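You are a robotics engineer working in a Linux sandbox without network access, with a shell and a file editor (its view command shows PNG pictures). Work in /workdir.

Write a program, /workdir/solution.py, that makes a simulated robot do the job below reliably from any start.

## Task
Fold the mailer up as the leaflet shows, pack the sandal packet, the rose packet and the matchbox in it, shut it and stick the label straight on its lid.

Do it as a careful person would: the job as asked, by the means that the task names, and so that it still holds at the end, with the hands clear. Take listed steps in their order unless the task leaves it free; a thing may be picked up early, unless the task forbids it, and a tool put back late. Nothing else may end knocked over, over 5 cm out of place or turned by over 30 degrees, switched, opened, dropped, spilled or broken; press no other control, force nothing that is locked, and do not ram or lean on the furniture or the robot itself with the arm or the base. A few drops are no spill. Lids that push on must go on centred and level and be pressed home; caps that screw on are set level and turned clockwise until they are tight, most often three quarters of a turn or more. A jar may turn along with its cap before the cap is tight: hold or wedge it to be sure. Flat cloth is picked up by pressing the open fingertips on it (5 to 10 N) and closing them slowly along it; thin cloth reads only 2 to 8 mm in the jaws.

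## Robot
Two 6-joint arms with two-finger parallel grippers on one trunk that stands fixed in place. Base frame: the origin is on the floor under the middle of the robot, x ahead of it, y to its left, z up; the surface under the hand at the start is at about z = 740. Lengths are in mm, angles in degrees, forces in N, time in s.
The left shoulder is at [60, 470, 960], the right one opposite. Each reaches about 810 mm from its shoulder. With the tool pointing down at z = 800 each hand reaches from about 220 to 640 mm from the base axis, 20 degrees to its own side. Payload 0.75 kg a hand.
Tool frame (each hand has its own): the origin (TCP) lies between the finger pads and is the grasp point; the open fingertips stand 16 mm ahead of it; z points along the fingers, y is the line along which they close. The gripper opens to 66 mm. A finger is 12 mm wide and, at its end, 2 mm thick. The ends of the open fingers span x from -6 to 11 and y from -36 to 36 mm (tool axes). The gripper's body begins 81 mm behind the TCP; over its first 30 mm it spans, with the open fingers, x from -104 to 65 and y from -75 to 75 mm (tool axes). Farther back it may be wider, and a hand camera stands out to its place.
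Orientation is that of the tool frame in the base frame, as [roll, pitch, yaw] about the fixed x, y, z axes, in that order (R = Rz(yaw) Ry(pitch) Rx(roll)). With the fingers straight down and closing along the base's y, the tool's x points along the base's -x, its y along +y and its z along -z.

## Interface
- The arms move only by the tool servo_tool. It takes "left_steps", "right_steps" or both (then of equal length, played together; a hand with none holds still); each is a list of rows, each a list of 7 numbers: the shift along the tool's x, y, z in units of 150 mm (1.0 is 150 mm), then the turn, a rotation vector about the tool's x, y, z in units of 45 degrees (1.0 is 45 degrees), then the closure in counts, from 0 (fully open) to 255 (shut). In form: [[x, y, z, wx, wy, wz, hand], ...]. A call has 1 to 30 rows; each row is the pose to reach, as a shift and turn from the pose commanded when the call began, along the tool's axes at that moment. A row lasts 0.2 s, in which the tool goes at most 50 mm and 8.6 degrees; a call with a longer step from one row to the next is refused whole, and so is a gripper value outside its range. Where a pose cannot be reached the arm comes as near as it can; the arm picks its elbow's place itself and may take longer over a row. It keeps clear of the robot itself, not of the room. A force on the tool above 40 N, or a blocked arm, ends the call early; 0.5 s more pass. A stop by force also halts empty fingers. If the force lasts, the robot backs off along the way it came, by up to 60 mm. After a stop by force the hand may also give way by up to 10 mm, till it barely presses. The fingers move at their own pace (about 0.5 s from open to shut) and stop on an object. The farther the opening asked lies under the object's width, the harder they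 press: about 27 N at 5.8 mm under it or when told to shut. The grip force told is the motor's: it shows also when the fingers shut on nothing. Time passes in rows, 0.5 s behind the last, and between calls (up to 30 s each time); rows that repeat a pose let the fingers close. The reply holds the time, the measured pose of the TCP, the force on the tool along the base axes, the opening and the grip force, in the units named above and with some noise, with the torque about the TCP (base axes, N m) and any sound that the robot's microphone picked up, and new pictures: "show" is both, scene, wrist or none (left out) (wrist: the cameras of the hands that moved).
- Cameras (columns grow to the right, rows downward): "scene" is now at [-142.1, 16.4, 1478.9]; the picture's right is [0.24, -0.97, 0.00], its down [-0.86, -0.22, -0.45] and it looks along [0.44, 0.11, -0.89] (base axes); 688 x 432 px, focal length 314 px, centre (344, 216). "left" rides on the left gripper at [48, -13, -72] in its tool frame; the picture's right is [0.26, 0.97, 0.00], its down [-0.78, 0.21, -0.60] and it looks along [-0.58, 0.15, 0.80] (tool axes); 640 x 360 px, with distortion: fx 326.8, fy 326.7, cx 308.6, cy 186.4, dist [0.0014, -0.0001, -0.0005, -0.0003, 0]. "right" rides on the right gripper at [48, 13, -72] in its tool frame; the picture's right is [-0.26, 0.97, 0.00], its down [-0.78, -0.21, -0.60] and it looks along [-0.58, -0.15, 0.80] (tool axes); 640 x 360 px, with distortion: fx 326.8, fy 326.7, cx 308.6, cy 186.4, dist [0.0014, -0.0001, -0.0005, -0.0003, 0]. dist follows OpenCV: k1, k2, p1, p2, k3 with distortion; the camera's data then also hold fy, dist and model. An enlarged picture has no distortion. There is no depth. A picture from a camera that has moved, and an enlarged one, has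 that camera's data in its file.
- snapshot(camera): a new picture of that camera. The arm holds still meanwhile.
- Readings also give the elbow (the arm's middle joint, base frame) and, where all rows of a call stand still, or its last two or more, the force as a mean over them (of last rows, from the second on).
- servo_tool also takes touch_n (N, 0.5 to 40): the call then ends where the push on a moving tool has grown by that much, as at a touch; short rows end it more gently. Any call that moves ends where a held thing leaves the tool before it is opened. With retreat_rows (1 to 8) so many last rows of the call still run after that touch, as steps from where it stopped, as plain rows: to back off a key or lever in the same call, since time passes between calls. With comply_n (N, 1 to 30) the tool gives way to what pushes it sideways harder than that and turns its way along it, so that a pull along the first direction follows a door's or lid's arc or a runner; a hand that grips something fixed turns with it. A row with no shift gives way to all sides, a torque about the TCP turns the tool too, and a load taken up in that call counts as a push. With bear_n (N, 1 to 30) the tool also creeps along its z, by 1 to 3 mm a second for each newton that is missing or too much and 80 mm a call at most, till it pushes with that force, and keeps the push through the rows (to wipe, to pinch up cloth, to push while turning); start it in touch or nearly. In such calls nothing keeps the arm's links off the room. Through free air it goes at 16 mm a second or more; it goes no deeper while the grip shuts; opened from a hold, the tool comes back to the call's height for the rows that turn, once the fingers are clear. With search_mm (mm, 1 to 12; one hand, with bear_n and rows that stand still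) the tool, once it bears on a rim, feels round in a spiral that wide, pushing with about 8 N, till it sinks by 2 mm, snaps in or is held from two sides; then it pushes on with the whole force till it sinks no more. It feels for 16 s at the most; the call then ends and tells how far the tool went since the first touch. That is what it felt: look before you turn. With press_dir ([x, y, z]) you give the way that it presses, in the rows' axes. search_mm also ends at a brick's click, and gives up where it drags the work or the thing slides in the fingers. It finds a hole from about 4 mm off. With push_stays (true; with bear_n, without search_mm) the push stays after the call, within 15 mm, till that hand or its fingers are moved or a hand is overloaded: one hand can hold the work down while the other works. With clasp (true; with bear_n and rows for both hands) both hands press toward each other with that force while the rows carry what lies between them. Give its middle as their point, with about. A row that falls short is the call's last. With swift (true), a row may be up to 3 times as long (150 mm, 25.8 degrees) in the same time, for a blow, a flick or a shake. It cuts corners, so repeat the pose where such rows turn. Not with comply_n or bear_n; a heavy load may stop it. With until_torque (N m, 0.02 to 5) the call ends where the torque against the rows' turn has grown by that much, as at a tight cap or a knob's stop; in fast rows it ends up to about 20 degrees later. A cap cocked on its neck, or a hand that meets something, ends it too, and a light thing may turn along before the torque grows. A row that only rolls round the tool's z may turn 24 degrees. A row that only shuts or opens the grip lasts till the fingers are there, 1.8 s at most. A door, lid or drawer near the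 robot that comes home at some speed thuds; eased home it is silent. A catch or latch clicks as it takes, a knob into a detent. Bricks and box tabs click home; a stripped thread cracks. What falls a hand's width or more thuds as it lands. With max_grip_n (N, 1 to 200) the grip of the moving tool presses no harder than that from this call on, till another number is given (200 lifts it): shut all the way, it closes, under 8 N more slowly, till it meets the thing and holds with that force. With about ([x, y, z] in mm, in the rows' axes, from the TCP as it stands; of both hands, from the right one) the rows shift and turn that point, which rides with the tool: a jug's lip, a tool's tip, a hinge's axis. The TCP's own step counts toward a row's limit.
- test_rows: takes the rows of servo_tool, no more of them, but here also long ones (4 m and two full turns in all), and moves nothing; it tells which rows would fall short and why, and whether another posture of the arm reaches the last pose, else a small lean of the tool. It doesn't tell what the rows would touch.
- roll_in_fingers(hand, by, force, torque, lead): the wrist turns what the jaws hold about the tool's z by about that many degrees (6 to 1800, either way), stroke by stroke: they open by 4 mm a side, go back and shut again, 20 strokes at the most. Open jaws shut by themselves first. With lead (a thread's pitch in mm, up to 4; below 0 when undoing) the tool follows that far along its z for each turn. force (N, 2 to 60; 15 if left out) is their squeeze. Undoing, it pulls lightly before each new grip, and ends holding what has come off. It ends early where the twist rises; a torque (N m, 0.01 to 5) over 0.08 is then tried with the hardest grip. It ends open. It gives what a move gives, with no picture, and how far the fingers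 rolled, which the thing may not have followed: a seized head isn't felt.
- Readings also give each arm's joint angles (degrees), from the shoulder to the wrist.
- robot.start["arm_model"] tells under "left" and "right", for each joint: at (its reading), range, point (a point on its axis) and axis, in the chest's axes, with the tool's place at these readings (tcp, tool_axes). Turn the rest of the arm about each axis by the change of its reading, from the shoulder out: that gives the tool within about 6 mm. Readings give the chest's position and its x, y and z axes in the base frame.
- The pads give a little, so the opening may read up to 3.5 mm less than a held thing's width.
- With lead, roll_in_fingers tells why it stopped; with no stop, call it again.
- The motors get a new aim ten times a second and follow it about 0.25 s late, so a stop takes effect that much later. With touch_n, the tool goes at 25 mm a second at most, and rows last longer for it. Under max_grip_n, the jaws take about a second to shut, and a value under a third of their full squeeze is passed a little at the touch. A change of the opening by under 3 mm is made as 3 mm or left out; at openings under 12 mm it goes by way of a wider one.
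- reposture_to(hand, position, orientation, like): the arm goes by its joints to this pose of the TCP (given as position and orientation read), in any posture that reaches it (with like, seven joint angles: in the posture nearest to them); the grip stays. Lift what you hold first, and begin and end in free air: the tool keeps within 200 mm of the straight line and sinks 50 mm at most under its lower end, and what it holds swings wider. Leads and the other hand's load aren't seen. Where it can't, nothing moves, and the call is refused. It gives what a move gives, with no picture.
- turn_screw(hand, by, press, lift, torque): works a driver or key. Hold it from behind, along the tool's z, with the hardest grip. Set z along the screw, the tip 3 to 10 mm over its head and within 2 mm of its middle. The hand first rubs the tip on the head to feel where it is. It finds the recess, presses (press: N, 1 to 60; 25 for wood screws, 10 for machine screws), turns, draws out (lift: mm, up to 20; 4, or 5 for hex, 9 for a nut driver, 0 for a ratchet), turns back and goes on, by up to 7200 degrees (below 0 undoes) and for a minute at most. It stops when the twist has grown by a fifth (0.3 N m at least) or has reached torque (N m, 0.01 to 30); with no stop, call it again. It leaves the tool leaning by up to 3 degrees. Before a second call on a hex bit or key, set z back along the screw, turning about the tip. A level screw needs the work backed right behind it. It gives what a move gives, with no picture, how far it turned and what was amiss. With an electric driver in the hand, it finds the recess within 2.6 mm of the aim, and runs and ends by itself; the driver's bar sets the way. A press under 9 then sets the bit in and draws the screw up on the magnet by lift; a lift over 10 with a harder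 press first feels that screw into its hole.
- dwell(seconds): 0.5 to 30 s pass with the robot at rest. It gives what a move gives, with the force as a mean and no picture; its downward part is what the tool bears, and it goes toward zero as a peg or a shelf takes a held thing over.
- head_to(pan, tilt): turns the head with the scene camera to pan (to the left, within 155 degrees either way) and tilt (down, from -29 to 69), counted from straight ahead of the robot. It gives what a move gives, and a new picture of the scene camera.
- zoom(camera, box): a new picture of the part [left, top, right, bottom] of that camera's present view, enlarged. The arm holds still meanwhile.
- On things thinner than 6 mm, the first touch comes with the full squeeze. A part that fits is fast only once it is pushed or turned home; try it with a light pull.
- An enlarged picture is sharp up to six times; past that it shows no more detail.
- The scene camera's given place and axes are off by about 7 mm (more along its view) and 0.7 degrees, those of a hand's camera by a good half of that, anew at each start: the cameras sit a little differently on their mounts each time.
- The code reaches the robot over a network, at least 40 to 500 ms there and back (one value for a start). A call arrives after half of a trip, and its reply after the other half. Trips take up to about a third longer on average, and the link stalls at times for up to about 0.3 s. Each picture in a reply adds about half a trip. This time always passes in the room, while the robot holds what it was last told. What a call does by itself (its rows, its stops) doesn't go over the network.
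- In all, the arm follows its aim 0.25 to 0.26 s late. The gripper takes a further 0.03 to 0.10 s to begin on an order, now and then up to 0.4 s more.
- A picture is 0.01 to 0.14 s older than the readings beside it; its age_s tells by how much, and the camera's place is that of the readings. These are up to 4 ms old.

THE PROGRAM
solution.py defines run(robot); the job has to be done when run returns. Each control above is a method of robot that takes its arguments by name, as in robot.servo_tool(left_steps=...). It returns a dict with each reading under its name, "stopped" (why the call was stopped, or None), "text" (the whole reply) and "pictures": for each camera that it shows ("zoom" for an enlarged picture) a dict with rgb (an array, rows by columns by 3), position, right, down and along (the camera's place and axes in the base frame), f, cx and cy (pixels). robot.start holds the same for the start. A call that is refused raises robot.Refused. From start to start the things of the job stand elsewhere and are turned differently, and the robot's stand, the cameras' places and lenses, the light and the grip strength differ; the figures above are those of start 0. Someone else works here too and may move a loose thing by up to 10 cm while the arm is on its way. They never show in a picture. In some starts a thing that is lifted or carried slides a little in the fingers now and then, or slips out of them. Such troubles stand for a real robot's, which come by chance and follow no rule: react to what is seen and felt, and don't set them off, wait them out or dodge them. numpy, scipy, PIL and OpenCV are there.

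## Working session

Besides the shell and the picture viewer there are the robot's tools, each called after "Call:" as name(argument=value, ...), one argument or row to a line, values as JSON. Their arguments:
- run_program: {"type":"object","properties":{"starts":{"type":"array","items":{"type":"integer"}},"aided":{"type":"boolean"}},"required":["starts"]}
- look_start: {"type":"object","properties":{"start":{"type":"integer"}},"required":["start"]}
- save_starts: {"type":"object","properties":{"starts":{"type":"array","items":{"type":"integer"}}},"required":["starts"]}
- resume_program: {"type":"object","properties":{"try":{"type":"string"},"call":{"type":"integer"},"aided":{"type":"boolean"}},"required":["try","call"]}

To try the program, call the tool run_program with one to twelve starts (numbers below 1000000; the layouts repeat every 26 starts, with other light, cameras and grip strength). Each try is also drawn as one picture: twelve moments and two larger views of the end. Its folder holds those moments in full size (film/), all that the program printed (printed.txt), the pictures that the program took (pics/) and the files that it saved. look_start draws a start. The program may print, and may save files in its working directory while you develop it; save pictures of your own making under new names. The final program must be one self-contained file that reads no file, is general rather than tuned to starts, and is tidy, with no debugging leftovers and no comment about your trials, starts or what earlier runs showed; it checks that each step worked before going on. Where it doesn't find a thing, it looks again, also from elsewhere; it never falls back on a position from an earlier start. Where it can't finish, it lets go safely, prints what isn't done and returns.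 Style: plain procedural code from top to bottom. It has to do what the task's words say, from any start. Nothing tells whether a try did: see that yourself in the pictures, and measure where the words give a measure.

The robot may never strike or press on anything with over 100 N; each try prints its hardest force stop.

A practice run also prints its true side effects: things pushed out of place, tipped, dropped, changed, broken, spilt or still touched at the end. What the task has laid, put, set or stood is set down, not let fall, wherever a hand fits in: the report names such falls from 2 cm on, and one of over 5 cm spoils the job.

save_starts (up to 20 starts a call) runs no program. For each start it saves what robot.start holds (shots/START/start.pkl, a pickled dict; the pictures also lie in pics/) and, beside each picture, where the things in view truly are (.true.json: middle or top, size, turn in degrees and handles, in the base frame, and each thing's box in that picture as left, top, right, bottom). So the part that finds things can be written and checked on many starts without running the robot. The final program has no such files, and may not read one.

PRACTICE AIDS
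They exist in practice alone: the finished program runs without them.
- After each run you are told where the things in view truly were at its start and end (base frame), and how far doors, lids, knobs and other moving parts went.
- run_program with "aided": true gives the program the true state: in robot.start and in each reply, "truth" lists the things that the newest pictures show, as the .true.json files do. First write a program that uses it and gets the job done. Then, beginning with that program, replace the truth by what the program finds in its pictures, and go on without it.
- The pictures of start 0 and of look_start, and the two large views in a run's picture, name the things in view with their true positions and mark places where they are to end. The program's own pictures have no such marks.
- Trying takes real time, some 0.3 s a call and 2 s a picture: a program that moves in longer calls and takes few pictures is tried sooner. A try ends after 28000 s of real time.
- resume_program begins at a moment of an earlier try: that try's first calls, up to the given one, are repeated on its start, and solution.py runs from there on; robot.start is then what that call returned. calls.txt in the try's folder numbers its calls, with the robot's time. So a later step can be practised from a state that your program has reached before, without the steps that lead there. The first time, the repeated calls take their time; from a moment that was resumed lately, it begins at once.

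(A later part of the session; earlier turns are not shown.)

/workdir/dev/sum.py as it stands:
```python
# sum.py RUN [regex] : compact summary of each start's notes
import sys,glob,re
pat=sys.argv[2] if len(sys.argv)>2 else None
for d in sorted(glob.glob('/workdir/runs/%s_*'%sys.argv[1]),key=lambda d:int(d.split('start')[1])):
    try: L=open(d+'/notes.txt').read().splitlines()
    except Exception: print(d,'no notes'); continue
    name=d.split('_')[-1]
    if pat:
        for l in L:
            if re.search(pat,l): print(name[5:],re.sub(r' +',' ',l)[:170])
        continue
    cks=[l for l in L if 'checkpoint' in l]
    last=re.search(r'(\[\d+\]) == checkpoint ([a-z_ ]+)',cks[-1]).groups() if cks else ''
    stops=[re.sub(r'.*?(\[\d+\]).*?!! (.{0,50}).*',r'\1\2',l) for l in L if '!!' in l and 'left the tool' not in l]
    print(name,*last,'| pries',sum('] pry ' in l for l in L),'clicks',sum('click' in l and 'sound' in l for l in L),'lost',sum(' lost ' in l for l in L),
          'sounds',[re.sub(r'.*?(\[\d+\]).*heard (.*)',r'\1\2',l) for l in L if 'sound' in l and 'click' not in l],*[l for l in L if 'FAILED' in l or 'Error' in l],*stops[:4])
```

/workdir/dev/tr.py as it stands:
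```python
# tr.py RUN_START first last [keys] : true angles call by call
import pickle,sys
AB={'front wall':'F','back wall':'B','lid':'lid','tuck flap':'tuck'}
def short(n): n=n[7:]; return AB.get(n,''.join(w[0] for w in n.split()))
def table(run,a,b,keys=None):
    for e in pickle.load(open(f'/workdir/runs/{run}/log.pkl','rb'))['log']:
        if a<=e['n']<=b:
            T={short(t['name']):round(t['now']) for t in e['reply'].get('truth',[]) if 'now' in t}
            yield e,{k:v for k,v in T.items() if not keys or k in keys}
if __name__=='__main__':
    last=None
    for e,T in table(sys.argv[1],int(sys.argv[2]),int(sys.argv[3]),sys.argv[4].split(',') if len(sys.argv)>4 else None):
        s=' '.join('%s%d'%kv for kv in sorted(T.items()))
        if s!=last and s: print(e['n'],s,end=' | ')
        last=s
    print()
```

```bash
cd /workdir; cat runs/07[0-3]_*/notes.txt | grep -E "look \[0\.[0-9]+, " | sed -E 's/\[ *[0-9.]+ +-?[0-9.]+ +-?[0-9.]+ *\]//' | cut -c1-130 | awk '{$1="";print}' | sort | head -70; python3 dev/tr.py 073_start12 404 420 lid,tuck; python3 dev/sum.py 073 "lower_lid"; python3 dev/sum.py 072 "lower_lid" | head -30
```

```text
 look [0.59, 0.86] front=89? back=90? lo=49? lt=86? li=93? rfe=89? rbe=89? ro=89?
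 look [0.62, 0.82] ERR[0. 1.1 0.8] front=78? back=66? ro=51? rt=47(35) ri=17? lfe=84? lbe=77? lo=36?
 look [0.62, 0.83] ERR[-0.2 1.8 1. ] front=78? back=67? ro=47? rt=55(36) ri=50? lfe=85? lbe=74? lo=22?
 look [0.67, 0.82] front=71? back=60? lo=10? lt=17? li=37?
 look [0.67, 0.89] front=78? back=68? ro=54? rt=45? ri=35? lfe=83? lbe=83? lo=41?
 look [0.68, 0.68]
 look [0.68, 0.89] front=78? back=68? ro=53? rt=44? ri=38? lfe=84? lbe=85? lo=41?
 look [0.69, 0.69]
 look [0.69, 0.69]
 look [0.69, 0.69]
 look [0.69, 0.85] front=79? back=66? ro=52? rt=43? ri=9? lfe=84? lbe=80? lo=40?
 look [0.7, 0.83] front=71? back=60? lo=1? lt=1? li=5?
 look [0.71, 0.89] ERR[-1.3 0.2 0.3] front=88? back=86? lo=46? lt=10? li=11? rfe=89? rbe=89? ro=89?
 look [0.71, 0.89] front=78? back=72? ro=47? rt=54(28) ri=49? lfe=80? lbe=81? lo=42?
 look [0.71, 0.89] front=78? back=72? ro=47? rt=54(29) ri=50? lfe=82? lbe=80? lo=42?
 look [0.71, 0.91] front=88? back=86? lo=41? lt=56? li=38? rfe=89? rbe=89? ro=89?
 look [0.71, 0.9] front=88? back=88? lo=46? lt=53? li=-1? rfe=89? rbe=89? ro=89?
 look [0.72, 0.88] front=79? back=70? ro=51? rt=27(29) ri=25(73) lfe=83? lbe=80? lo=41?
 look [0.72, 0.91] ERR[-1.4 -0.3 -0.9] front=88? back=88? lo=43? lt=53? li=76? rfe=89? rbe=89? ro=89?
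 look [0.74, 0.85] front=78? back=68? ro=54? rt=15(28) ri=16(73) lfe=82? lbe=82? lo=42?
 look [0.74, 0.94] front=78? back=66? ro=51? rt=51(44) ri=21(59) lfe=84? lbe=84? lo=41?
 look [0.75, 0.89] front=78? back=66? ro=51? rt=53(44) ri=17(58) lfe=83? lbe=79? lo=41?
 look [0.76, 0.53] ERR[-0.5 1.4 0.8] front=79? back=58?
 look [0.76, 0.92] front=73? back=61? ro=9? rt=19(0) ri=41(59)
 look [0.76, 0.92] front=88? back=86? lo=48? lt=23? li=26? rfe=89? rbe=89? ro=89?
 look [0.77, 0.53] ERR[-0.9 1.1 0.2] front=78? back=60?
 look [0.77, 0.91] front=88? back=86? lo=49? lt=24? li=25? rfe=89? rbe=89? ro=89?
 look [0.78, 0.78] lid=90?
 look [0.79, 0.52] ERR[-0.8 1.2 0.4] front=72? back=60? ro=51? rt=2? ri=13
 look [0.79, 0.56] ERR[-1.3 0.3 -0.4] front=76? back=60?
 look [0.79, 0.61] ERR[-0.1 1.9 0.3] front=71? back=60? ro=52? rt=2? ri=12
 look [0.79, 0.61] ERR[-0.3 1.3 0.7] front=71? back=60? lo=52? lt=1? li=11?
 look [0.79, 0.75] ERR[-0.7 1.5 0.7] front=71? back=61? lbe=87? lfe=85?
 look [0.79, 0.79] ERR[-0.3 1.2 0.4] rt=3? ri=11?
 look [0.79, 0.87] front=79? back=67? ro=52? rt=40? ri=13? lfe=84? lbe=84? lo=41?
 look [0.79, 0.8] ERR[-0.2 1.2 0.7] rt=1? ri=5
 look [0.79, 0.91] front=71? back=61? lo=13? lt=18? li=38?
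 look [0.79, 0.91] front=72? back=61? lo=11? lt=19? li=41?
 look [0.79, 0.92] ERR[-1.4 -0.3 0. ] front=88? back=86? lo=43? lt=34? li=21? rfe=89? rbe=89? ro=89?
 look [0.79, 0.95] front=88? back=86? lo=40? lt=-1 li=6 rfe=89? rbe=89? ro=89?
 look [0.8, 0.56] ERR[-1.1 -0.5 -0.5] front=78? back=60?
 look [0.8, 0.76] ERR[-0.7 1.4 0.1] front=71? back=61? lbe=86? lfe=85?
 look [0.8, 0.76] front=72? back=60? rbe=89? rfe=81?
 look [0.8, 0.81] li=4?
 look [0.8, 0.8]
 look [0.8, 0.8] ERR[ -1. 0.2 -179.5] lid=88?
 look [0.8, 0.8] ERR[-0.2 1.2 0. ] lt=1? li=7?
 look [0.8, 0.8] ERR[-0.7 1. 0.7] ri=10
 look [0.8, 0.8] front=72? back=60? lo=52? lt=0? li=10?
 look [0.8, 0.8] li=10?
 look [0.8, 0.91] front=88? back=86? lo=42? lt=44? li=13? rfe=89? rbe=89? ro=89?
 look [0.81, 0.35] front=77? back=60?
 look [0.81, 0.57] ERR[-1.2 0.1 0. ] front=78? back=60?
 look [0.81, 0.58] ERR[-1.1 -0.2 0.1] front=70? back=61? lo=52? lt=1? li=11?
 look [0.81, 0.58] front=80? back=60?
 look [0.81, 0.77] front=69? back=61? lbe=88? lfe=82?
 look [0.81, 0.77] front=70? back=61? rbe=88? rfe=82?
 look [0.81, 0.81]
 look [0.81, 0.81]
 look [0.81, 0.81] ERR[-1. -0.6 -0.5] ri=7
 look [0.81, 0.95] front=88? back=86? lo=27? lt=4(1) li=15(19) rfe=89? rbe=89? ro=89?
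 look [0.82, 0.56] front=78? back=60?
 look [0.82, 0.58] front=78? back=60?
 look [0.82, 0.59] front=78? back=60?
 look [0.82, 0.59] front=78? back=60?
 look [0.82, 0.78] ERR[-1. -0.1 -0.5] front=71? back=62? lbe=89? lfe=84?
 look [0.82, 0.81] front=71? back=60? lo=1? lt=6? li=18?
 look [0.82, 0.82]
 look [0.82, 0.82]
 look [0.82, 0.82] ERR[-1.3 -0.3 0.1] li=12?
404 lid-7 tuck0 | 406 lid-1 tuck0 | 410 lid-1 tuck0 | 412 lid1 tuck-1 | 414 lid0 tuck98 | 417 lid-1 tuck99 | 418 lid-1 tuck98 | 419 lid-1 tuck100 | 420 lid-1 tuck101 | 
3 [383] lower_lid l tip [-15.4 -24.5 66.1] lag [ 0.5 -2.1 -2.9] F [-10.4 -3.5 3.8] o26.0
3 [384] lower_lid l tip [-16.1 -40.9 70.4] lag [ 1.2 -4.4 -1.7] F [-13. -4.5 0.8] o52.1
3 [385] lower_lid l tip [-15.7 -46.3 57.6] lag [ 0.7 -2.7 -1. ] F [-15.4 -7.9 2.7] o52.1
3 [386] lower_lid l tip [-16.2 -46.8 50.8] lag [ 1.2 -2.4 1.9] F [-9.7 -5.3 10.6] o51.8
12 [424] lower_lid l tip [-15.1 -24.8 67.4] lag [ 0.1 -1.3 -3.4] F [-11.2 -4.3 4.9] o24.8
12 [425] lower_lid l tip [-15.6 -42.3 70.2] lag [ 0.6 -2.2 -0.8] F [-12.1 -5.2 2.1] o52.1
12 [426] lower_lid l tip [-15.8 -47.3 57.6] lag [ 0.8 -1.1 -0.2] F [-15.5 -8.8 2.2] o51.8
12 [427] lower_lid l tip [-16.6 -48.1 50.3] lag [ 1.6 -0.5 3.2] F [1.1 0.6 9.4] o51.8
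15 [391] lower_lid l tip [-15.7 -24.1 68.3] lag [ 0.8 -2.1 -4.4] F [-9.5 -3.4 4.8] o24.9
15 [392] lower_lid l tip [-15.5 -42.8 71.7] lag [ 0.6 -2. -2.5] F [-11.1 -4.8 1.5] o52.8
15 [393] lower_lid l tip [-14. -47.6 59.1] lag [-0.9 -0.9 -1.8] F [-13. -7.2 3.2] o52.8
15 [394] lower_lid l tip [-14.3 -48.1 54.8] lag [-0.7 -0.6 -1.4] F [-4.8 -2.7 11.2] o52.5
9 [408] lower_lid l tip [-15. -23.7 66. ] lag [ 0.1 -2.7 -2.6] F [-10.2 -3.1 4.4] o25.0
9 [409] lower_lid l tip [-15.4 -40.9 70.6] lag [ 0.4 -4.2 -1.8] F [-12.4 -3.9 1.6] o52.5
9 [410] lower_lid l tip [-15.1 -46.2 57.7] lag [ 0.2 -2.7 -0.9] F [-14.9 -7.3 2.2] o52.3
12 [386] lower_lid l tip [-14.5 -24.9 66.8] lag [-0.4 -1.6 -3.5] F [-12.9 -3.8 4.4] o25.2
12 [387] lower_lid l tip [-16. -41.6 70.9] lag [ 1.2 -3.6 -2.1] F [-14.2 -6.2 2. ] o52.8
12 [388] lower_lid l tip [-13. -43.1 70.5] lag [ -1.6 -5.7 -13.8] F [-16.8 -7.4 15.6] o51.4
14 [373] lower_lid l tip [-15.1 -23.5 66. ] lag [ 0.2 -3. -2.6] F [-10.9 -3.6 4.1] o25.0
14 [374] lower_lid l tip [-16.8 -41.2 70. ] lag [ 1.7 -3.9 -1.2] F [-13.7 -6. 1.6] o52.7
14 [375] lower_lid l tip [-16.5 -47.3 57.5] lag [ 1.5 -1.6 -0.7] F [-15.4 -9.1 2.2] o52.5
```

```bash
cd /workdir; cp -r src dev/bak/src_073; cat dev/ed.py; grep -n "pry(hand, (185" -B1 -A1 dev/bak/src_072/30_fold.py; grep -n "side_fold" dev/bak/src_072/70_job.py; cat dev/dry.py | head -80; cat dev/d1.py; cat dev/d2.py
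```

```text
def sub(f,a,b,n=1):
    f='/workdir/src/'+f; s=open(f).read(); assert s.count(a)>=1,(f,a); assert n==0 or s.count(a)==n,(f,a,s.count(a)); open(f,'w').write(s.replace(a,b))
def redef(f,name,new):
    import re
    f='/workdir/src/'+f; s=open(f).read(); m=re.search(r'^def %s\(.*?(?=^\S|\Z)'%name,s.replace('def %s('%name,'def %s('%name),re.S|re.M) if 0 else None
    i=s.index('\ndef %s('%name)+1; m=re.search(r'\n\n\n(?=\S)',s[i:]); j=i+m.start()+1 if m else len(s)
    open(f,'w').write(s[:i]+new.strip('\n')+'\n'+s[j:] if new.strip() else s[:i-2]+s[j:] if m else s[:i-2])
167-    s = -SIDE[hand]
168:    pry(hand, (185 * s, -22), (s, 0, 0), 49, (0, -1, 0), max(0, side_fold(hand)), 27, 8)
169-    look({hand + " top": (2, 4), hand + " inner": (9, 8)})
45:        until(lambda: side_fold(hand) > 6.5, lambda: pry_side(hand), f"the {hand} side could not be lifted", 8)
# dry.py : run the built solution.py against a perfect fake robot; report joint limits and clearances
import sys,pickle,builtins,inspect,collections
src=open('/workdir/solution.py').read(); exec(src)
def load_ck(f):
    S.clear(); S.update(clicks=0,locked=[],packed=[],stuck=None); S.update(pickle.load(open(f,'rb'))); S.pop("bias",None); S.setdefault("trim",{h:np.zeros(6) for h in HANDS})
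seen=set(); SWEPT=[]; ROWS=collections.Counter()
def where(): return '<'.join(f.function for f in inspect.stack(0)[2:] if f.function not in('<module>','move','play','<lambda>','until','experiment','warn'))
def warn(key,*a):
    k=(key,where())
    if k not in seen: seen.add(k); print(' ',k[1],key,*a)
def play(rows,show='none',**o):
    rows=paced({h:led(h,p) for h,p in rows.items()}); n=max(len(r) for r in rows.values()); worst={}; ROWS['rows']+=n; ROWS['calls']+=(n+29)//30
    def bad(key,v,*a):
        if key not in worst or v<worst[key][0]: worst[key]=(round(float(v),1),*a)
    fixed=cKDTree(np.vstack([S['clutter'],[(0,0,-999)]])); transit='swing' in where()
    for k in range(n):
        for h,path in rows.items():
            r=path[min(k,len(path)-1)]; q=r['command']
            for name,v in r.items(): S[name][h]=v
            m=np.minimum(q-JOINT_LOW,JOINT_HIGH-q); m[2]=q[2]-20; m[4]=q[4]-6
            if m.min()<2: bad(h+' joint%d'%m.argmin(),m.min(),q.round(0))
        sp={h:balls_now(h) for h in HANDS}
        d=(np.linalg.norm(sp['left'][0][:,None]-sp['right'][0],axis=2)-sp['left'][1][:,None]-sp['right'][1]).min()
        if d<6: bad('hands',d)
        for h in rows:
            c,r=sp[h]; big=(r>12)&(r!=24)
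            if (c[big,2]-r[big]).min()<TABLE+8: bad(h+' table',(c[big,2]-r[big]).min()-TABLE)
            d=(np.hypot(np.maximum(c[:,0]-190,0),np.maximum(c[:,2]-830,0))-r).min()
            if d<3: bad(h+' plate',d)
            d=(fixed.query(c)[0]-r).min()
            if d<3: bad(h+' clutter',d)
            if not transit: SWEPT.append(np.c_[(c-at(0,0,0))@rz(S['box'][2]),r])
    for k,v in worst.items(): warn(k,*v)
    if 'roll_side' in where(): S['clicks']+=1
    fake()
def fake():
    r={'stopped':None}
    for h in HANDS:
        p,R=forward(h,S['aim'][h]); r.update({h+'_position':p,h+'_orientation':Rotation.from_matrix(R).as_euler('xyz',degrees=True),h+'_opening':37 if S['carrying'] else 66*(1-S['grip'][h]/255),h+'_grasp_force':9,h+'_wrist_force':[0,0,0]})
    S['reply']=r
for f in 'label_shot zoom_on close checkpoint follow_truth wait calibrate shot peek hand_view state'.split(): globals()[f]=lambda *a,**k:None
def note(*a):
    if 'tight' in str(a[0]): warn(a[0],*a[1:])
def look(doubts=None):
    park(*HANDS); S['angles'].update({n:a for n,(a,_) in (doubts or {}).items()})
def find_on_table(name,near=None): return S['label'] if name=='label' else S['goods'][name]
def find_thing(cam,name,base,near=None,least=0): S['share']=1; return near
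def is_packed(name): return np.linalg.norm((S['goods'][name]-S['box'])[:2])<60
def scene_view(*a): return None
def lid_is_shut(): return True
def fit_mailer(cam,pose,angles,doubts): return pose,angles,1
def angles(r=None): return ''
def ang(n): return np.nan
DRY=True
if __name__=='__main__':
    load_ck(RESUME)
    if len(sys.argv)>1: S['box']=vec(*map(float,sys.argv[1:4]))
    fake(); experiment(); print('dry run done',dict(ROWS))
__name__='x'; exec(open('/workdir/dev/dry.py').read())
import time
set_out=lambda:None
for pose in eval(sys.argv[1]):
    load_ck('/workdir/runs/066_start1/ck_34.pkl'); S['clutter']=np.zeros((0,3)); S['goods']={}; S['box']=vec(*pose); seen.clear(); SWEPT.clear(); ROWS.clear(); fake(); t=time.time()
    print(pose)
    fold_walls(); raise_sides(); lock_sides(); shut_mailer(); print(dict(ROWS),round(time.time()-t))
pickle.dump(np.vstack(SWEPT),open('/tmp/swept.pkl','wb'))
# dry setting-out and packing on the 26 layouts
__name__='x'; exec(open('/workdir/dev/dry.py').read())
import time
L=pickle.load(open('/workdir/dev/layouts.pkl','rb'))
def tp(t): return vec(*t['centre'][:2],t['yaw'])
def note(*a):
    if 'tight' in str(a[0]): warn(a[0],*a[1:])
    if a[0]=='  hover label': print('   ',*a[:2])
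    if a[0] in('aside','route') and len(sys.argv)>2: print('   ',*a)
def layout(k):
    load_ck('/workdir/runs/066_start1/ck_34.pkl'); T=L[k]; seen.clear(); ROWS.clear(); fake()
    S['box']=tp(T['mailer']); S['label']=tp(T['label']); S['goods']={n:tp(T[n]) for n in GOODS}
    far=np.vstack([mailer_points()]+[block_points(p,GOODS[n]) for n,p in S['goods'].items()]); far=max(605,far[far[:,1]>-200,0].max()+10)
    py=T['green pot']['centre'][1] if 'green pot' in T else -360 ; px=T['green pot']['centre'][0] if 'green pot' in T else 330
    S['clutter']=np.vstack([block_points(S['label'],(120,118,75),(0,42,0)),block_points(S['label'],(60,24,1),(0,-28,75)),block_points(vec(px,py-70,0),(50,195,46)),block_points(vec(px+185,py-40,0),(165,90,46)),block_points(vec(far+20,40,0),(40,440,46))])
res={}
for k in eval(sys.argv[1]):
    layout(k); t=time.time(); print(k)
    try:
        set_out(); res[k]=(dict(S['goods']),S['work'],S['clutter'])
        print('   work',S['work'],round(work_room(S['work'],cKDTree(S['clutter']))),dict(ROWS),round(time.time()-t))
        S['angles'].update({n:90. for n in PANELS if n not in('lid','tuck','left wing','right wing')})
        S['locked']=list(HANDS); pack_goods(); S['angles'].update({n:90. for n in PANELS}); label_mailer()
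    except Failed as e: print('   FAILED',e,[f.name for f in traceback.extract_tb(e.__traceback__)],S['box'])
```

```bash
cd /workdir && wc -l src/*.py && cat src/10_base.py src/15_box.py
```

```text
  291 src/10_base.py
   58 src/15_box.py
  250 src/20_see.py
  150 src/22_track.py
   74 src/24_things.py
   46 src/25_hand.py
  163 src/26_room.py
  376 src/30_fold.py
  101 src/40_pack.py
  178 src/45_room.py
  144 src/50_shut.py
   97 src/60_label.py
   82 src/70_job.py
 2010 total
import itertools
import re

import cv2
import numpy as np
from scipy.ndimage import map_coordinates
from scipy.optimize import least_squares
from scipy.spatial import cKDTree
from scipy.spatial.transform import Rotation

HANDS = ("left", "right")
SIDE = {"left": 1, "right": -1}
TABLE = 740.0
CARD = 1.5
UP = np.array([0.0, 0.0, 1.0])
OPEN, SHUT = 0, 255
TIP = np.array([2.5, 0.0, 16.0])
UPPER_ARM, UPPER_ARM_LEAN, FOREARM, HAND = 305.9, 11.31, 300.0, 199.7
JOINT_LOW = np.array([-172, -100, 6, -170, -100, -171])
JOINT_HIGH = np.array([172, 68, 174, 170, 122, 171])
TOOL_IN_ARM = np.array([[0.0, 0, 1], [0, 1, 0], [-1, 0, 0]])

STIFFNESS = np.array([1.2, 4.6, 4.0, 1.2, 2.0, 0.15])
LAG_MIDDLE = np.array([0.0, -0.45, 0.25, 0.0, -0.3, 0.0])
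LAG_SWING = np.array([0.17, 0.68, 0.45, 0.25, 0.25, 0.3])

S = {}


class Failed(Exception):
    """A step of the job could not be done."""


# ---------------------------------------------------------------- geometry

def vec(*a):
    return np.array(a, float)


def unit(v):
    return np.asarray(v, float) / np.linalg.norm(v)


def sin(a):
    return np.sin(np.radians(a))


def cos(a):
    return np.cos(np.radians(a))


def tan(a):
    return np.tan(np.radians(a))


def atan2(y, x):
    return np.degrees(np.arctan2(y, x))


def wrap(a, period=360):
    return (a + period / 2) % period - period / 2


def rx(a):
    return np.array([[1, 0, 0], [0, cos(a), -sin(a)], [0, sin(a), cos(a)]])


def ry(a):
    return np.array([[cos(a), 0, sin(a)], [0, 1, 0], [-sin(a), 0, cos(a)]])


def rz(a):
    return np.array([[cos(a), -sin(a), 0], [sin(a), cos(a), 0], [0, 0, 1]])


def turn(w):
    return cv2.Rodrigues(np.radians(np.asarray(w, float)))[0]


def turn_of(R):
    return Rotation.from_matrix(R).as_rotvec(degrees=True)


def tool_axes(along, closing):
    """Tool orientation with the fingers along one direction, closing as near as can be along another."""
    z = unit(along)
    y = unit(closing - z * np.dot(closing, z))
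    return np.column_stack([np.cross(y, z), y, z])


# ---------------------------------------------------------------- arm kinematics

def shoulder(hand):
    return vec(60, 470 * SIDE[hand], 960)


def forward(hand, q):
    """TCP pose for the joints: waist, shoulder, elbow, forearm roll, wrist pitch, wrist roll."""
    waist = rz(q[0])
    fore = waist @ ry(q[1] + q[2] - 90)
    R = fore @ rx(q[3]) @ ry(q[4]) @ rx(q[5]) @ TOOL_IN_ARM
    elbow = shoulder(hand) + waist @ ry(q[1] + UPPER_ARM_LEAN) @ UP * UPPER_ARM
    return elbow + fore[:, 0] * FOREARM + R[:, 2] * HAND, R


def inverse(hand, p, R):
    """Joints for a TCP pose, with the elbow up and the wrist bent down."""
    w = p - R[:, 2] * HAND - shoulder(hand)
    d = np.linalg.norm(w)
    at_shoulder = np.degrees(np.arccos(np.clip((UPPER_ARM**2 + d * d - FOREARM**2) / (2 * UPPER_ARM * d), -1, 1)))
    at_elbow = np.degrees(np.arccos(np.clip((UPPER_ARM**2 + FOREARM**2 - d * d) / (2 * UPPER_ARM * FOREARM), -1, 1)))
    q0 = atan2(w[1], w[0])
    q1 = atan2(np.hypot(w[0], w[1]), w[2]) - at_shoulder - UPPER_ARM_LEAN
    q2 = 180 - at_elbow + UPPER_ARM_LEAN
    M = (rz(q0) @ ry(q1 + q2 - 90)).T @ R @ TOOL_IN_ARM.T
    return vec(q0, q1, q2, atan2(M[1, 0], -M[2, 0]), atan2(np.hypot(M[1, 0], M[2, 0]), M[0, 0]), atan2(M[0, 1], M[0, 2]))


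def read_pose(reply, hand):
    angles = reply[hand + "_orientation"]
    return vec(*reply[hand + "_position"]), Rotation.from_euler("xyz", angles, degrees=True).as_matrix()


def read_joints(reply, hand):
    return inverse(hand, *read_pose(reply, hand))


def pose_of(hand):
    """Where the TCP truly is."""
    return forward(hand, read_joints(S["reply"], hand) + S["offset"][hand])


def aim_of(hand):
    """Where the TCP is truly told to be."""
    return forward(hand, S["aim"][hand] + S["offset"][hand])


def joints_for(hand, p, R):
    return inverse(hand, p, R) - S["offset"][hand]


def reachable(hand, p, R):
    q = joints_for(hand, p, R)
    bulk = p + np.array([(-82, 0, -100), (0, 55, -95), (0, -55, -95), (50, 0, -78)]) @ R.T
    off_plate = np.hypot(np.maximum(bulk[:, 0] - 190, 0), np.maximum(bulk[:, 2] - 830, 0)).min() > 36
    return bool(np.all(q > JOINT_LOW + 3) and np.all(q < JOINT_HIGH - 3) and q[2] > 22 and q[4] > 8 and off_plate)


# ---------------------------------------------------------------- moving

def begin(robot):
    S.update(robot=robot, reply=robot.start, offset={h: np.zeros(6) for h in HANDS}, grip={h: OPEN for h in HANDS},
             command={}, aim={}, push={}, heading={}, trim={}, mount={}, box=vec(360, 0, -90), angles=dict.fromkeys(PANELS, 0.0),
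             goods={}, clutter=np.zeros((0, 3)), carrying=None, clicks=0, locked=[], packed=[], stuck=None)
    for hand in HANDS:
        take_reading_as_aim(hand)


def take_reading_as_aim(hand):
    S["command"][hand] = S["aim"][hand] = read_joints(S["reply"], hand)
    S["push"][hand], S["heading"][hand], S["trim"][hand] = np.zeros(3), np.zeros(6), np.zeros(6)


def trim(hand, joints=6):
    """Till the next swing, tell the first so many joints further by as much as they now fall short of their aim."""
    S["trim"][hand][:joints] += np.clip(S["aim"][hand] - read_joints(S["reply"], hand), -1.5, 1.5)[:joints]


def wind_up(hand, q, push):
    """How far the soft joints must be told past their place for the fingertips to push with that force."""
    if not push.any():
        return np.zeros(6)
    tips = [p + R @ TIP for p, R in (forward(hand, q + d) for d in np.vstack([np.zeros(6), np.eye(6) * 0.01]))]
    return (np.array(tips[1:]) - tips[0]) @ push / (1000 * np.radians(0.01)) / STIFFNESS


def led(hand, path):
    """Commands for rows: each joint is told ahead of its aim by what load, friction and weight hold it back."""
    before, heading, out = S["aim"][hand] + wind_up(hand, S["aim"][hand], S["push"][hand]), S["heading"][hand], []
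    for q, grip, push in path:
        loaded = q + wind_up(hand, q, push)
        heading = np.clip(heading + (loaded - before) / 0.12, -1, 1)
        command = loaded + LAG_MIDDLE + LAG_SWING * heading + S["trim"][hand]
        out.append(dict(command=command, grip=grip, aim=q, push=push, heading=heading))
        before = loaded
    return out


def paced(rows):
    """The hands' rows at equal length, with rows put in wherever a step is longer than the robot takes."""
    out, before = {hand: [] for hand in rows}, {hand: S["command"][hand] for hand in rows}
    for k in range(max(len(path) for path in rows.values())):
        now = {hand: path[min(k, len(path) - 1)] for hand, path in rows.items()}
        ends = [(forward(hand, before[hand]), forward(hand, now[hand]["command"])) for hand in rows]
        parts = 1 + int(max(max(np.linalg.norm(b[0] - a[0]) / 46, np.linalg.norm(turn_of(a[1].T @ b[1])) / 8) for a, b in ends))
        for hand, row in now.items():
            out[hand] += [dict(row, command=q) for q in np.linspace(before[hand], row["command"], parts + 1)[1:]]
            before[hand] = row["command"]
    return out


def play(rows, show="none", **options):
    """Run rows of (joint aims, closure, push) for one hand or both. Returns why the robot stopped, or None.
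    Card that leaves the fingers is no reason to stop."""
    rows = paced({hand: led(hand, path) for hand, path in rows.items()})
    while any(rows.values()):
        steps, count = {}, min(30, *map(len, rows.values()))
        for hand, path in rows.items():
            p0, R0 = forward(hand, S["command"][hand])
            steps[hand + "_steps"] = []
            for row in path[:count]:
                p, R = forward(hand, row["command"])
                steps[hand + "_steps"].append([float(x) for x in (*(R0.T @ (p - p0) / 150), *(turn_of(R0.T @ R) / 45), row["grip"])])
        reply = S["reply"] = S["robot"].servo_tool(show=show if count == len(path) else "none", **steps, **options)
        S["clicks"] += "click" in reply.get("heard", "")
        why = reply["stopped"] or next((v for k, v in reply.items() if "out of reach" in k), None)
        in_row = re.search(r"in row (\d+)", reply["stopped"] or "")
        count = min(count, int(in_row[1])) if in_row else count
        for hand, path in rows.items():
            for name, value in path[count - 1].items():
                S[name][hand] = value
        rows = {hand: path[count:] for hand, path in rows.items()}
        if why:
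            for hand in HANDS if reply["stopped"] else rows:
                S["command"][hand] = read_joints(reply, hand)
            for hand in set(HANDS) - set(rows):
                if reply["stopped"] and S["push"][hand].any():
                    play({hand: [(S["aim"][hand], S["grip"][hand], S["push"][hand] * share) for share in (0.5, 1, 1)]})
            if S["carrying"] or "left the tool" not in why:
                for hand in rows:
                    take_reading_as_aim(hand)
                return why
            rows = paced(rows)
    return None


def rows_through(hand, poses, step=20.0, grip=None, rest=0):
    """Rows that take the TCP along straight lines through true poses: (position, axes) or (position, axes, push)."""
    grip = S["grip"][hand] if grip is None else grip
    (p0, R0), f0 = aim_of(hand), S["push"][hand]
    rows = []
    for p, R, *push in poses:
        w, f = turn_of(R0.T @ R), push[0] if push else np.zeros(3)
        n = int(max(np.linalg.norm(p - p0) / step, np.linalg.norm(w) / min(5.5, step * 0.7),
                    np.linalg.norm(f - f0) / 4, 0.5) + 0.999)
        for t in np.arange(1, n + 1) / n:
            rows.append((joints_for(hand, p0 + (p - p0) * t, R0 @ turn(w * t)), grip, f0 + (f - f0) * t))
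        p0, R0, f0 = p, R, f
    return rows + rows[-1:] * rest


def rows_along(hand, path, grip=None, rest=0):
    """Rows that take the arm along a closely sampled path of joints, easing in and out."""
    grip = S["grip"][hand] if grip is None else grip
    poses = [forward(hand, q) for q in path]
    cost = np.cumsum([0] + [max(np.linalg.norm(b[0] - a[0]) / 42, np.linalg.norm(turn_of(a[1].T @ b[1])) / 7.2, 1e-6)
                            for a, b in zip(poses, poses[1:])])
    speeds = np.r_[0.5, np.ones(int(cost[-1])), 0.5, 0.2]
    rows = [(vec(*[np.interp(t, cost, joint) for joint in path.T]), grip, np.zeros(3))
            for t in np.cumsum(speeds) / speeds.sum() * cost[-1]]
    return rows + rows[-1:] * rest


def rows_swing(hand, p, R, grip=None, rest=0):
    """Rows that take the arm to a true pose straight by its joints."""
    return rows_along(hand, np.linspace(S["aim"][hand], joints_for(hand, p, R), 20), grip, rest)


def parked(hand):
    return vec(290, 410 * SIDE[hand], 1040), tool_axes(-UP, vec(0, 1, 0))


# ---------------------------------------------------------------- cameras

def camera_of(picture):
    axes = np.column_stack([picture["right"], picture["down"], picture["along"]])
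    return dict(picture, p=vec(*picture["position"]), R=Rotation.from_matrix(axes).as_matrix())


def project(cam, points):
    d = (points - cam["p"]) @ cam["R"]
    x, y = d[..., 0] / d[..., 2], d[..., 1] / d[..., 2]
    if cam.get("dist") is not None:
        k, r = cam["dist"], x * x + y * y
        s = 1 + k[0] * r + k[1] * r * r
        x, y = (x * s + 2 * k[2] * x * y + k[3] * (r + 2 * x * x), y * s + k[2] * (r + 2 * y * y) + 2 * k[3] * x * y)
    return np.stack([cam["cx"] - 0.5 + cam["f"] * x, cam["cy"] - 0.5 + cam.get("fy", cam["f"]) * y], -1)


def nudged(cam, x):
    return dict(cam, p=cam["p"] + x[:3], R=turn(x[3:]) @ cam["R"])


# ---------------------------------------------------------------- the mailer's shape
# Its own axes: x to its right, y from the front wall towards the lid, z up; the origin is its floor's middle.
# Each panel has a parent, a point on its crease, the way it sticks out from there, and its outline, all in the flat blank.

def mirrored(half):
    return half + [(-x, y) for x, y in half[::-1]]


def list_panels():
    notch = [(-9, -92), (-4, -88.5), (4, -88.5), (9, -92)]
    panels = {
        "floor": (None, (0, 0), (0, 1), mirrored([(85.7, -51), (85.7, 51)])),
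        "front": ("floor", (0, -51), (0, -1), mirrored([(11.2, -99), (83.3, -99), (83.3, -51)]) + notch),
        "back": ("floor", (0, 51), (0, 1), mirrored([(83.3, 51), (83.3, 99)])),
        "lid": ("back", (0, 99), (0, 1), mirrored([(78, 99), (78, 198)])),
        "tuck": ("lid", (0, 198), (0, 1), mirrored([(73, 198), (73, 223), (71.6, 232.4), (65.3, 239.3), (55, 241.3)]))}
    ear = [(83.3, 52.5), (127, 53.3), (130.3, 57), (130.3, 82), (105.5, 96), (83.3, 97.5)]
    inner = [(138.7, -49.4), (184.9, -46.3), (184.9, -9.5), (187.8, -9), (187.8, 9), (184.9, 9.5), (184.9, 46.3), (138.7, 49.4)]
    wing = [(78, 99), (80.3, 98.9), (90.7, 102.9), (100.8, 112.3), (109.5, 125.6), (117.5, 143), (117.5, 180.5), (78, 194)]
    for hand, s in SIDE.items():
        for name, parent, crease, outline in (
                ("front ear", "front", 83.3, [(x, -y) for x, y in ear[::-1]]), ("back ear", "back", 83.3, ear),
                ("outer", "floor", 85.7, [(85.7, -52), (133.8, -52), (133.8, 52), (85.7, 52)]),
                ("top", hand + " outer", 133.8, [(133.8, -49.4), (138.7, -49.4), (138.7, 49.4), (133.8, 49.4)]),
                ("inner", hand + " top", 138.7, inner), ("wing", "lid", 78, wing)):
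            panels[hand + " " + name] = (parent, (-s * crease, 0), (-s, 0), [(-s * x, y) for x, y in outline[::-s]])
    return panels


PANELS = list_panels()


def folded(name, angles, points):
    """Where points of a panel, given in the flat blank, lie in the mailer's axes with the creases at these angles."""
    points = np.asarray(points, float)
    while name != "floor":
        parent, crease, out, _ = PANELS[name]
        pivot = vec(*crease, CARD / 2)
        points = (points - pivot) @ turn(np.cross(vec(*out, 0), UP) * angles.get(name, 0.0)).T + pivot
        name = parent
    return points


def place(pose, points):
    """Points in the axes of a thing at pose (x, y, yaw), in the base frame; z counts from the table."""
    return np.asarray(points, float) @ rz(pose[2]).T + vec(pose[0], pose[1], TABLE)


def at(*point):
    """A point in the mailer's axes, in the base frame."""
    return place(S["box"], point)


def way(*direction):
    """A direction in the mailer's axes, in the base frame."""
    return rz(S["box"][2]) @ vec(*direction)
```

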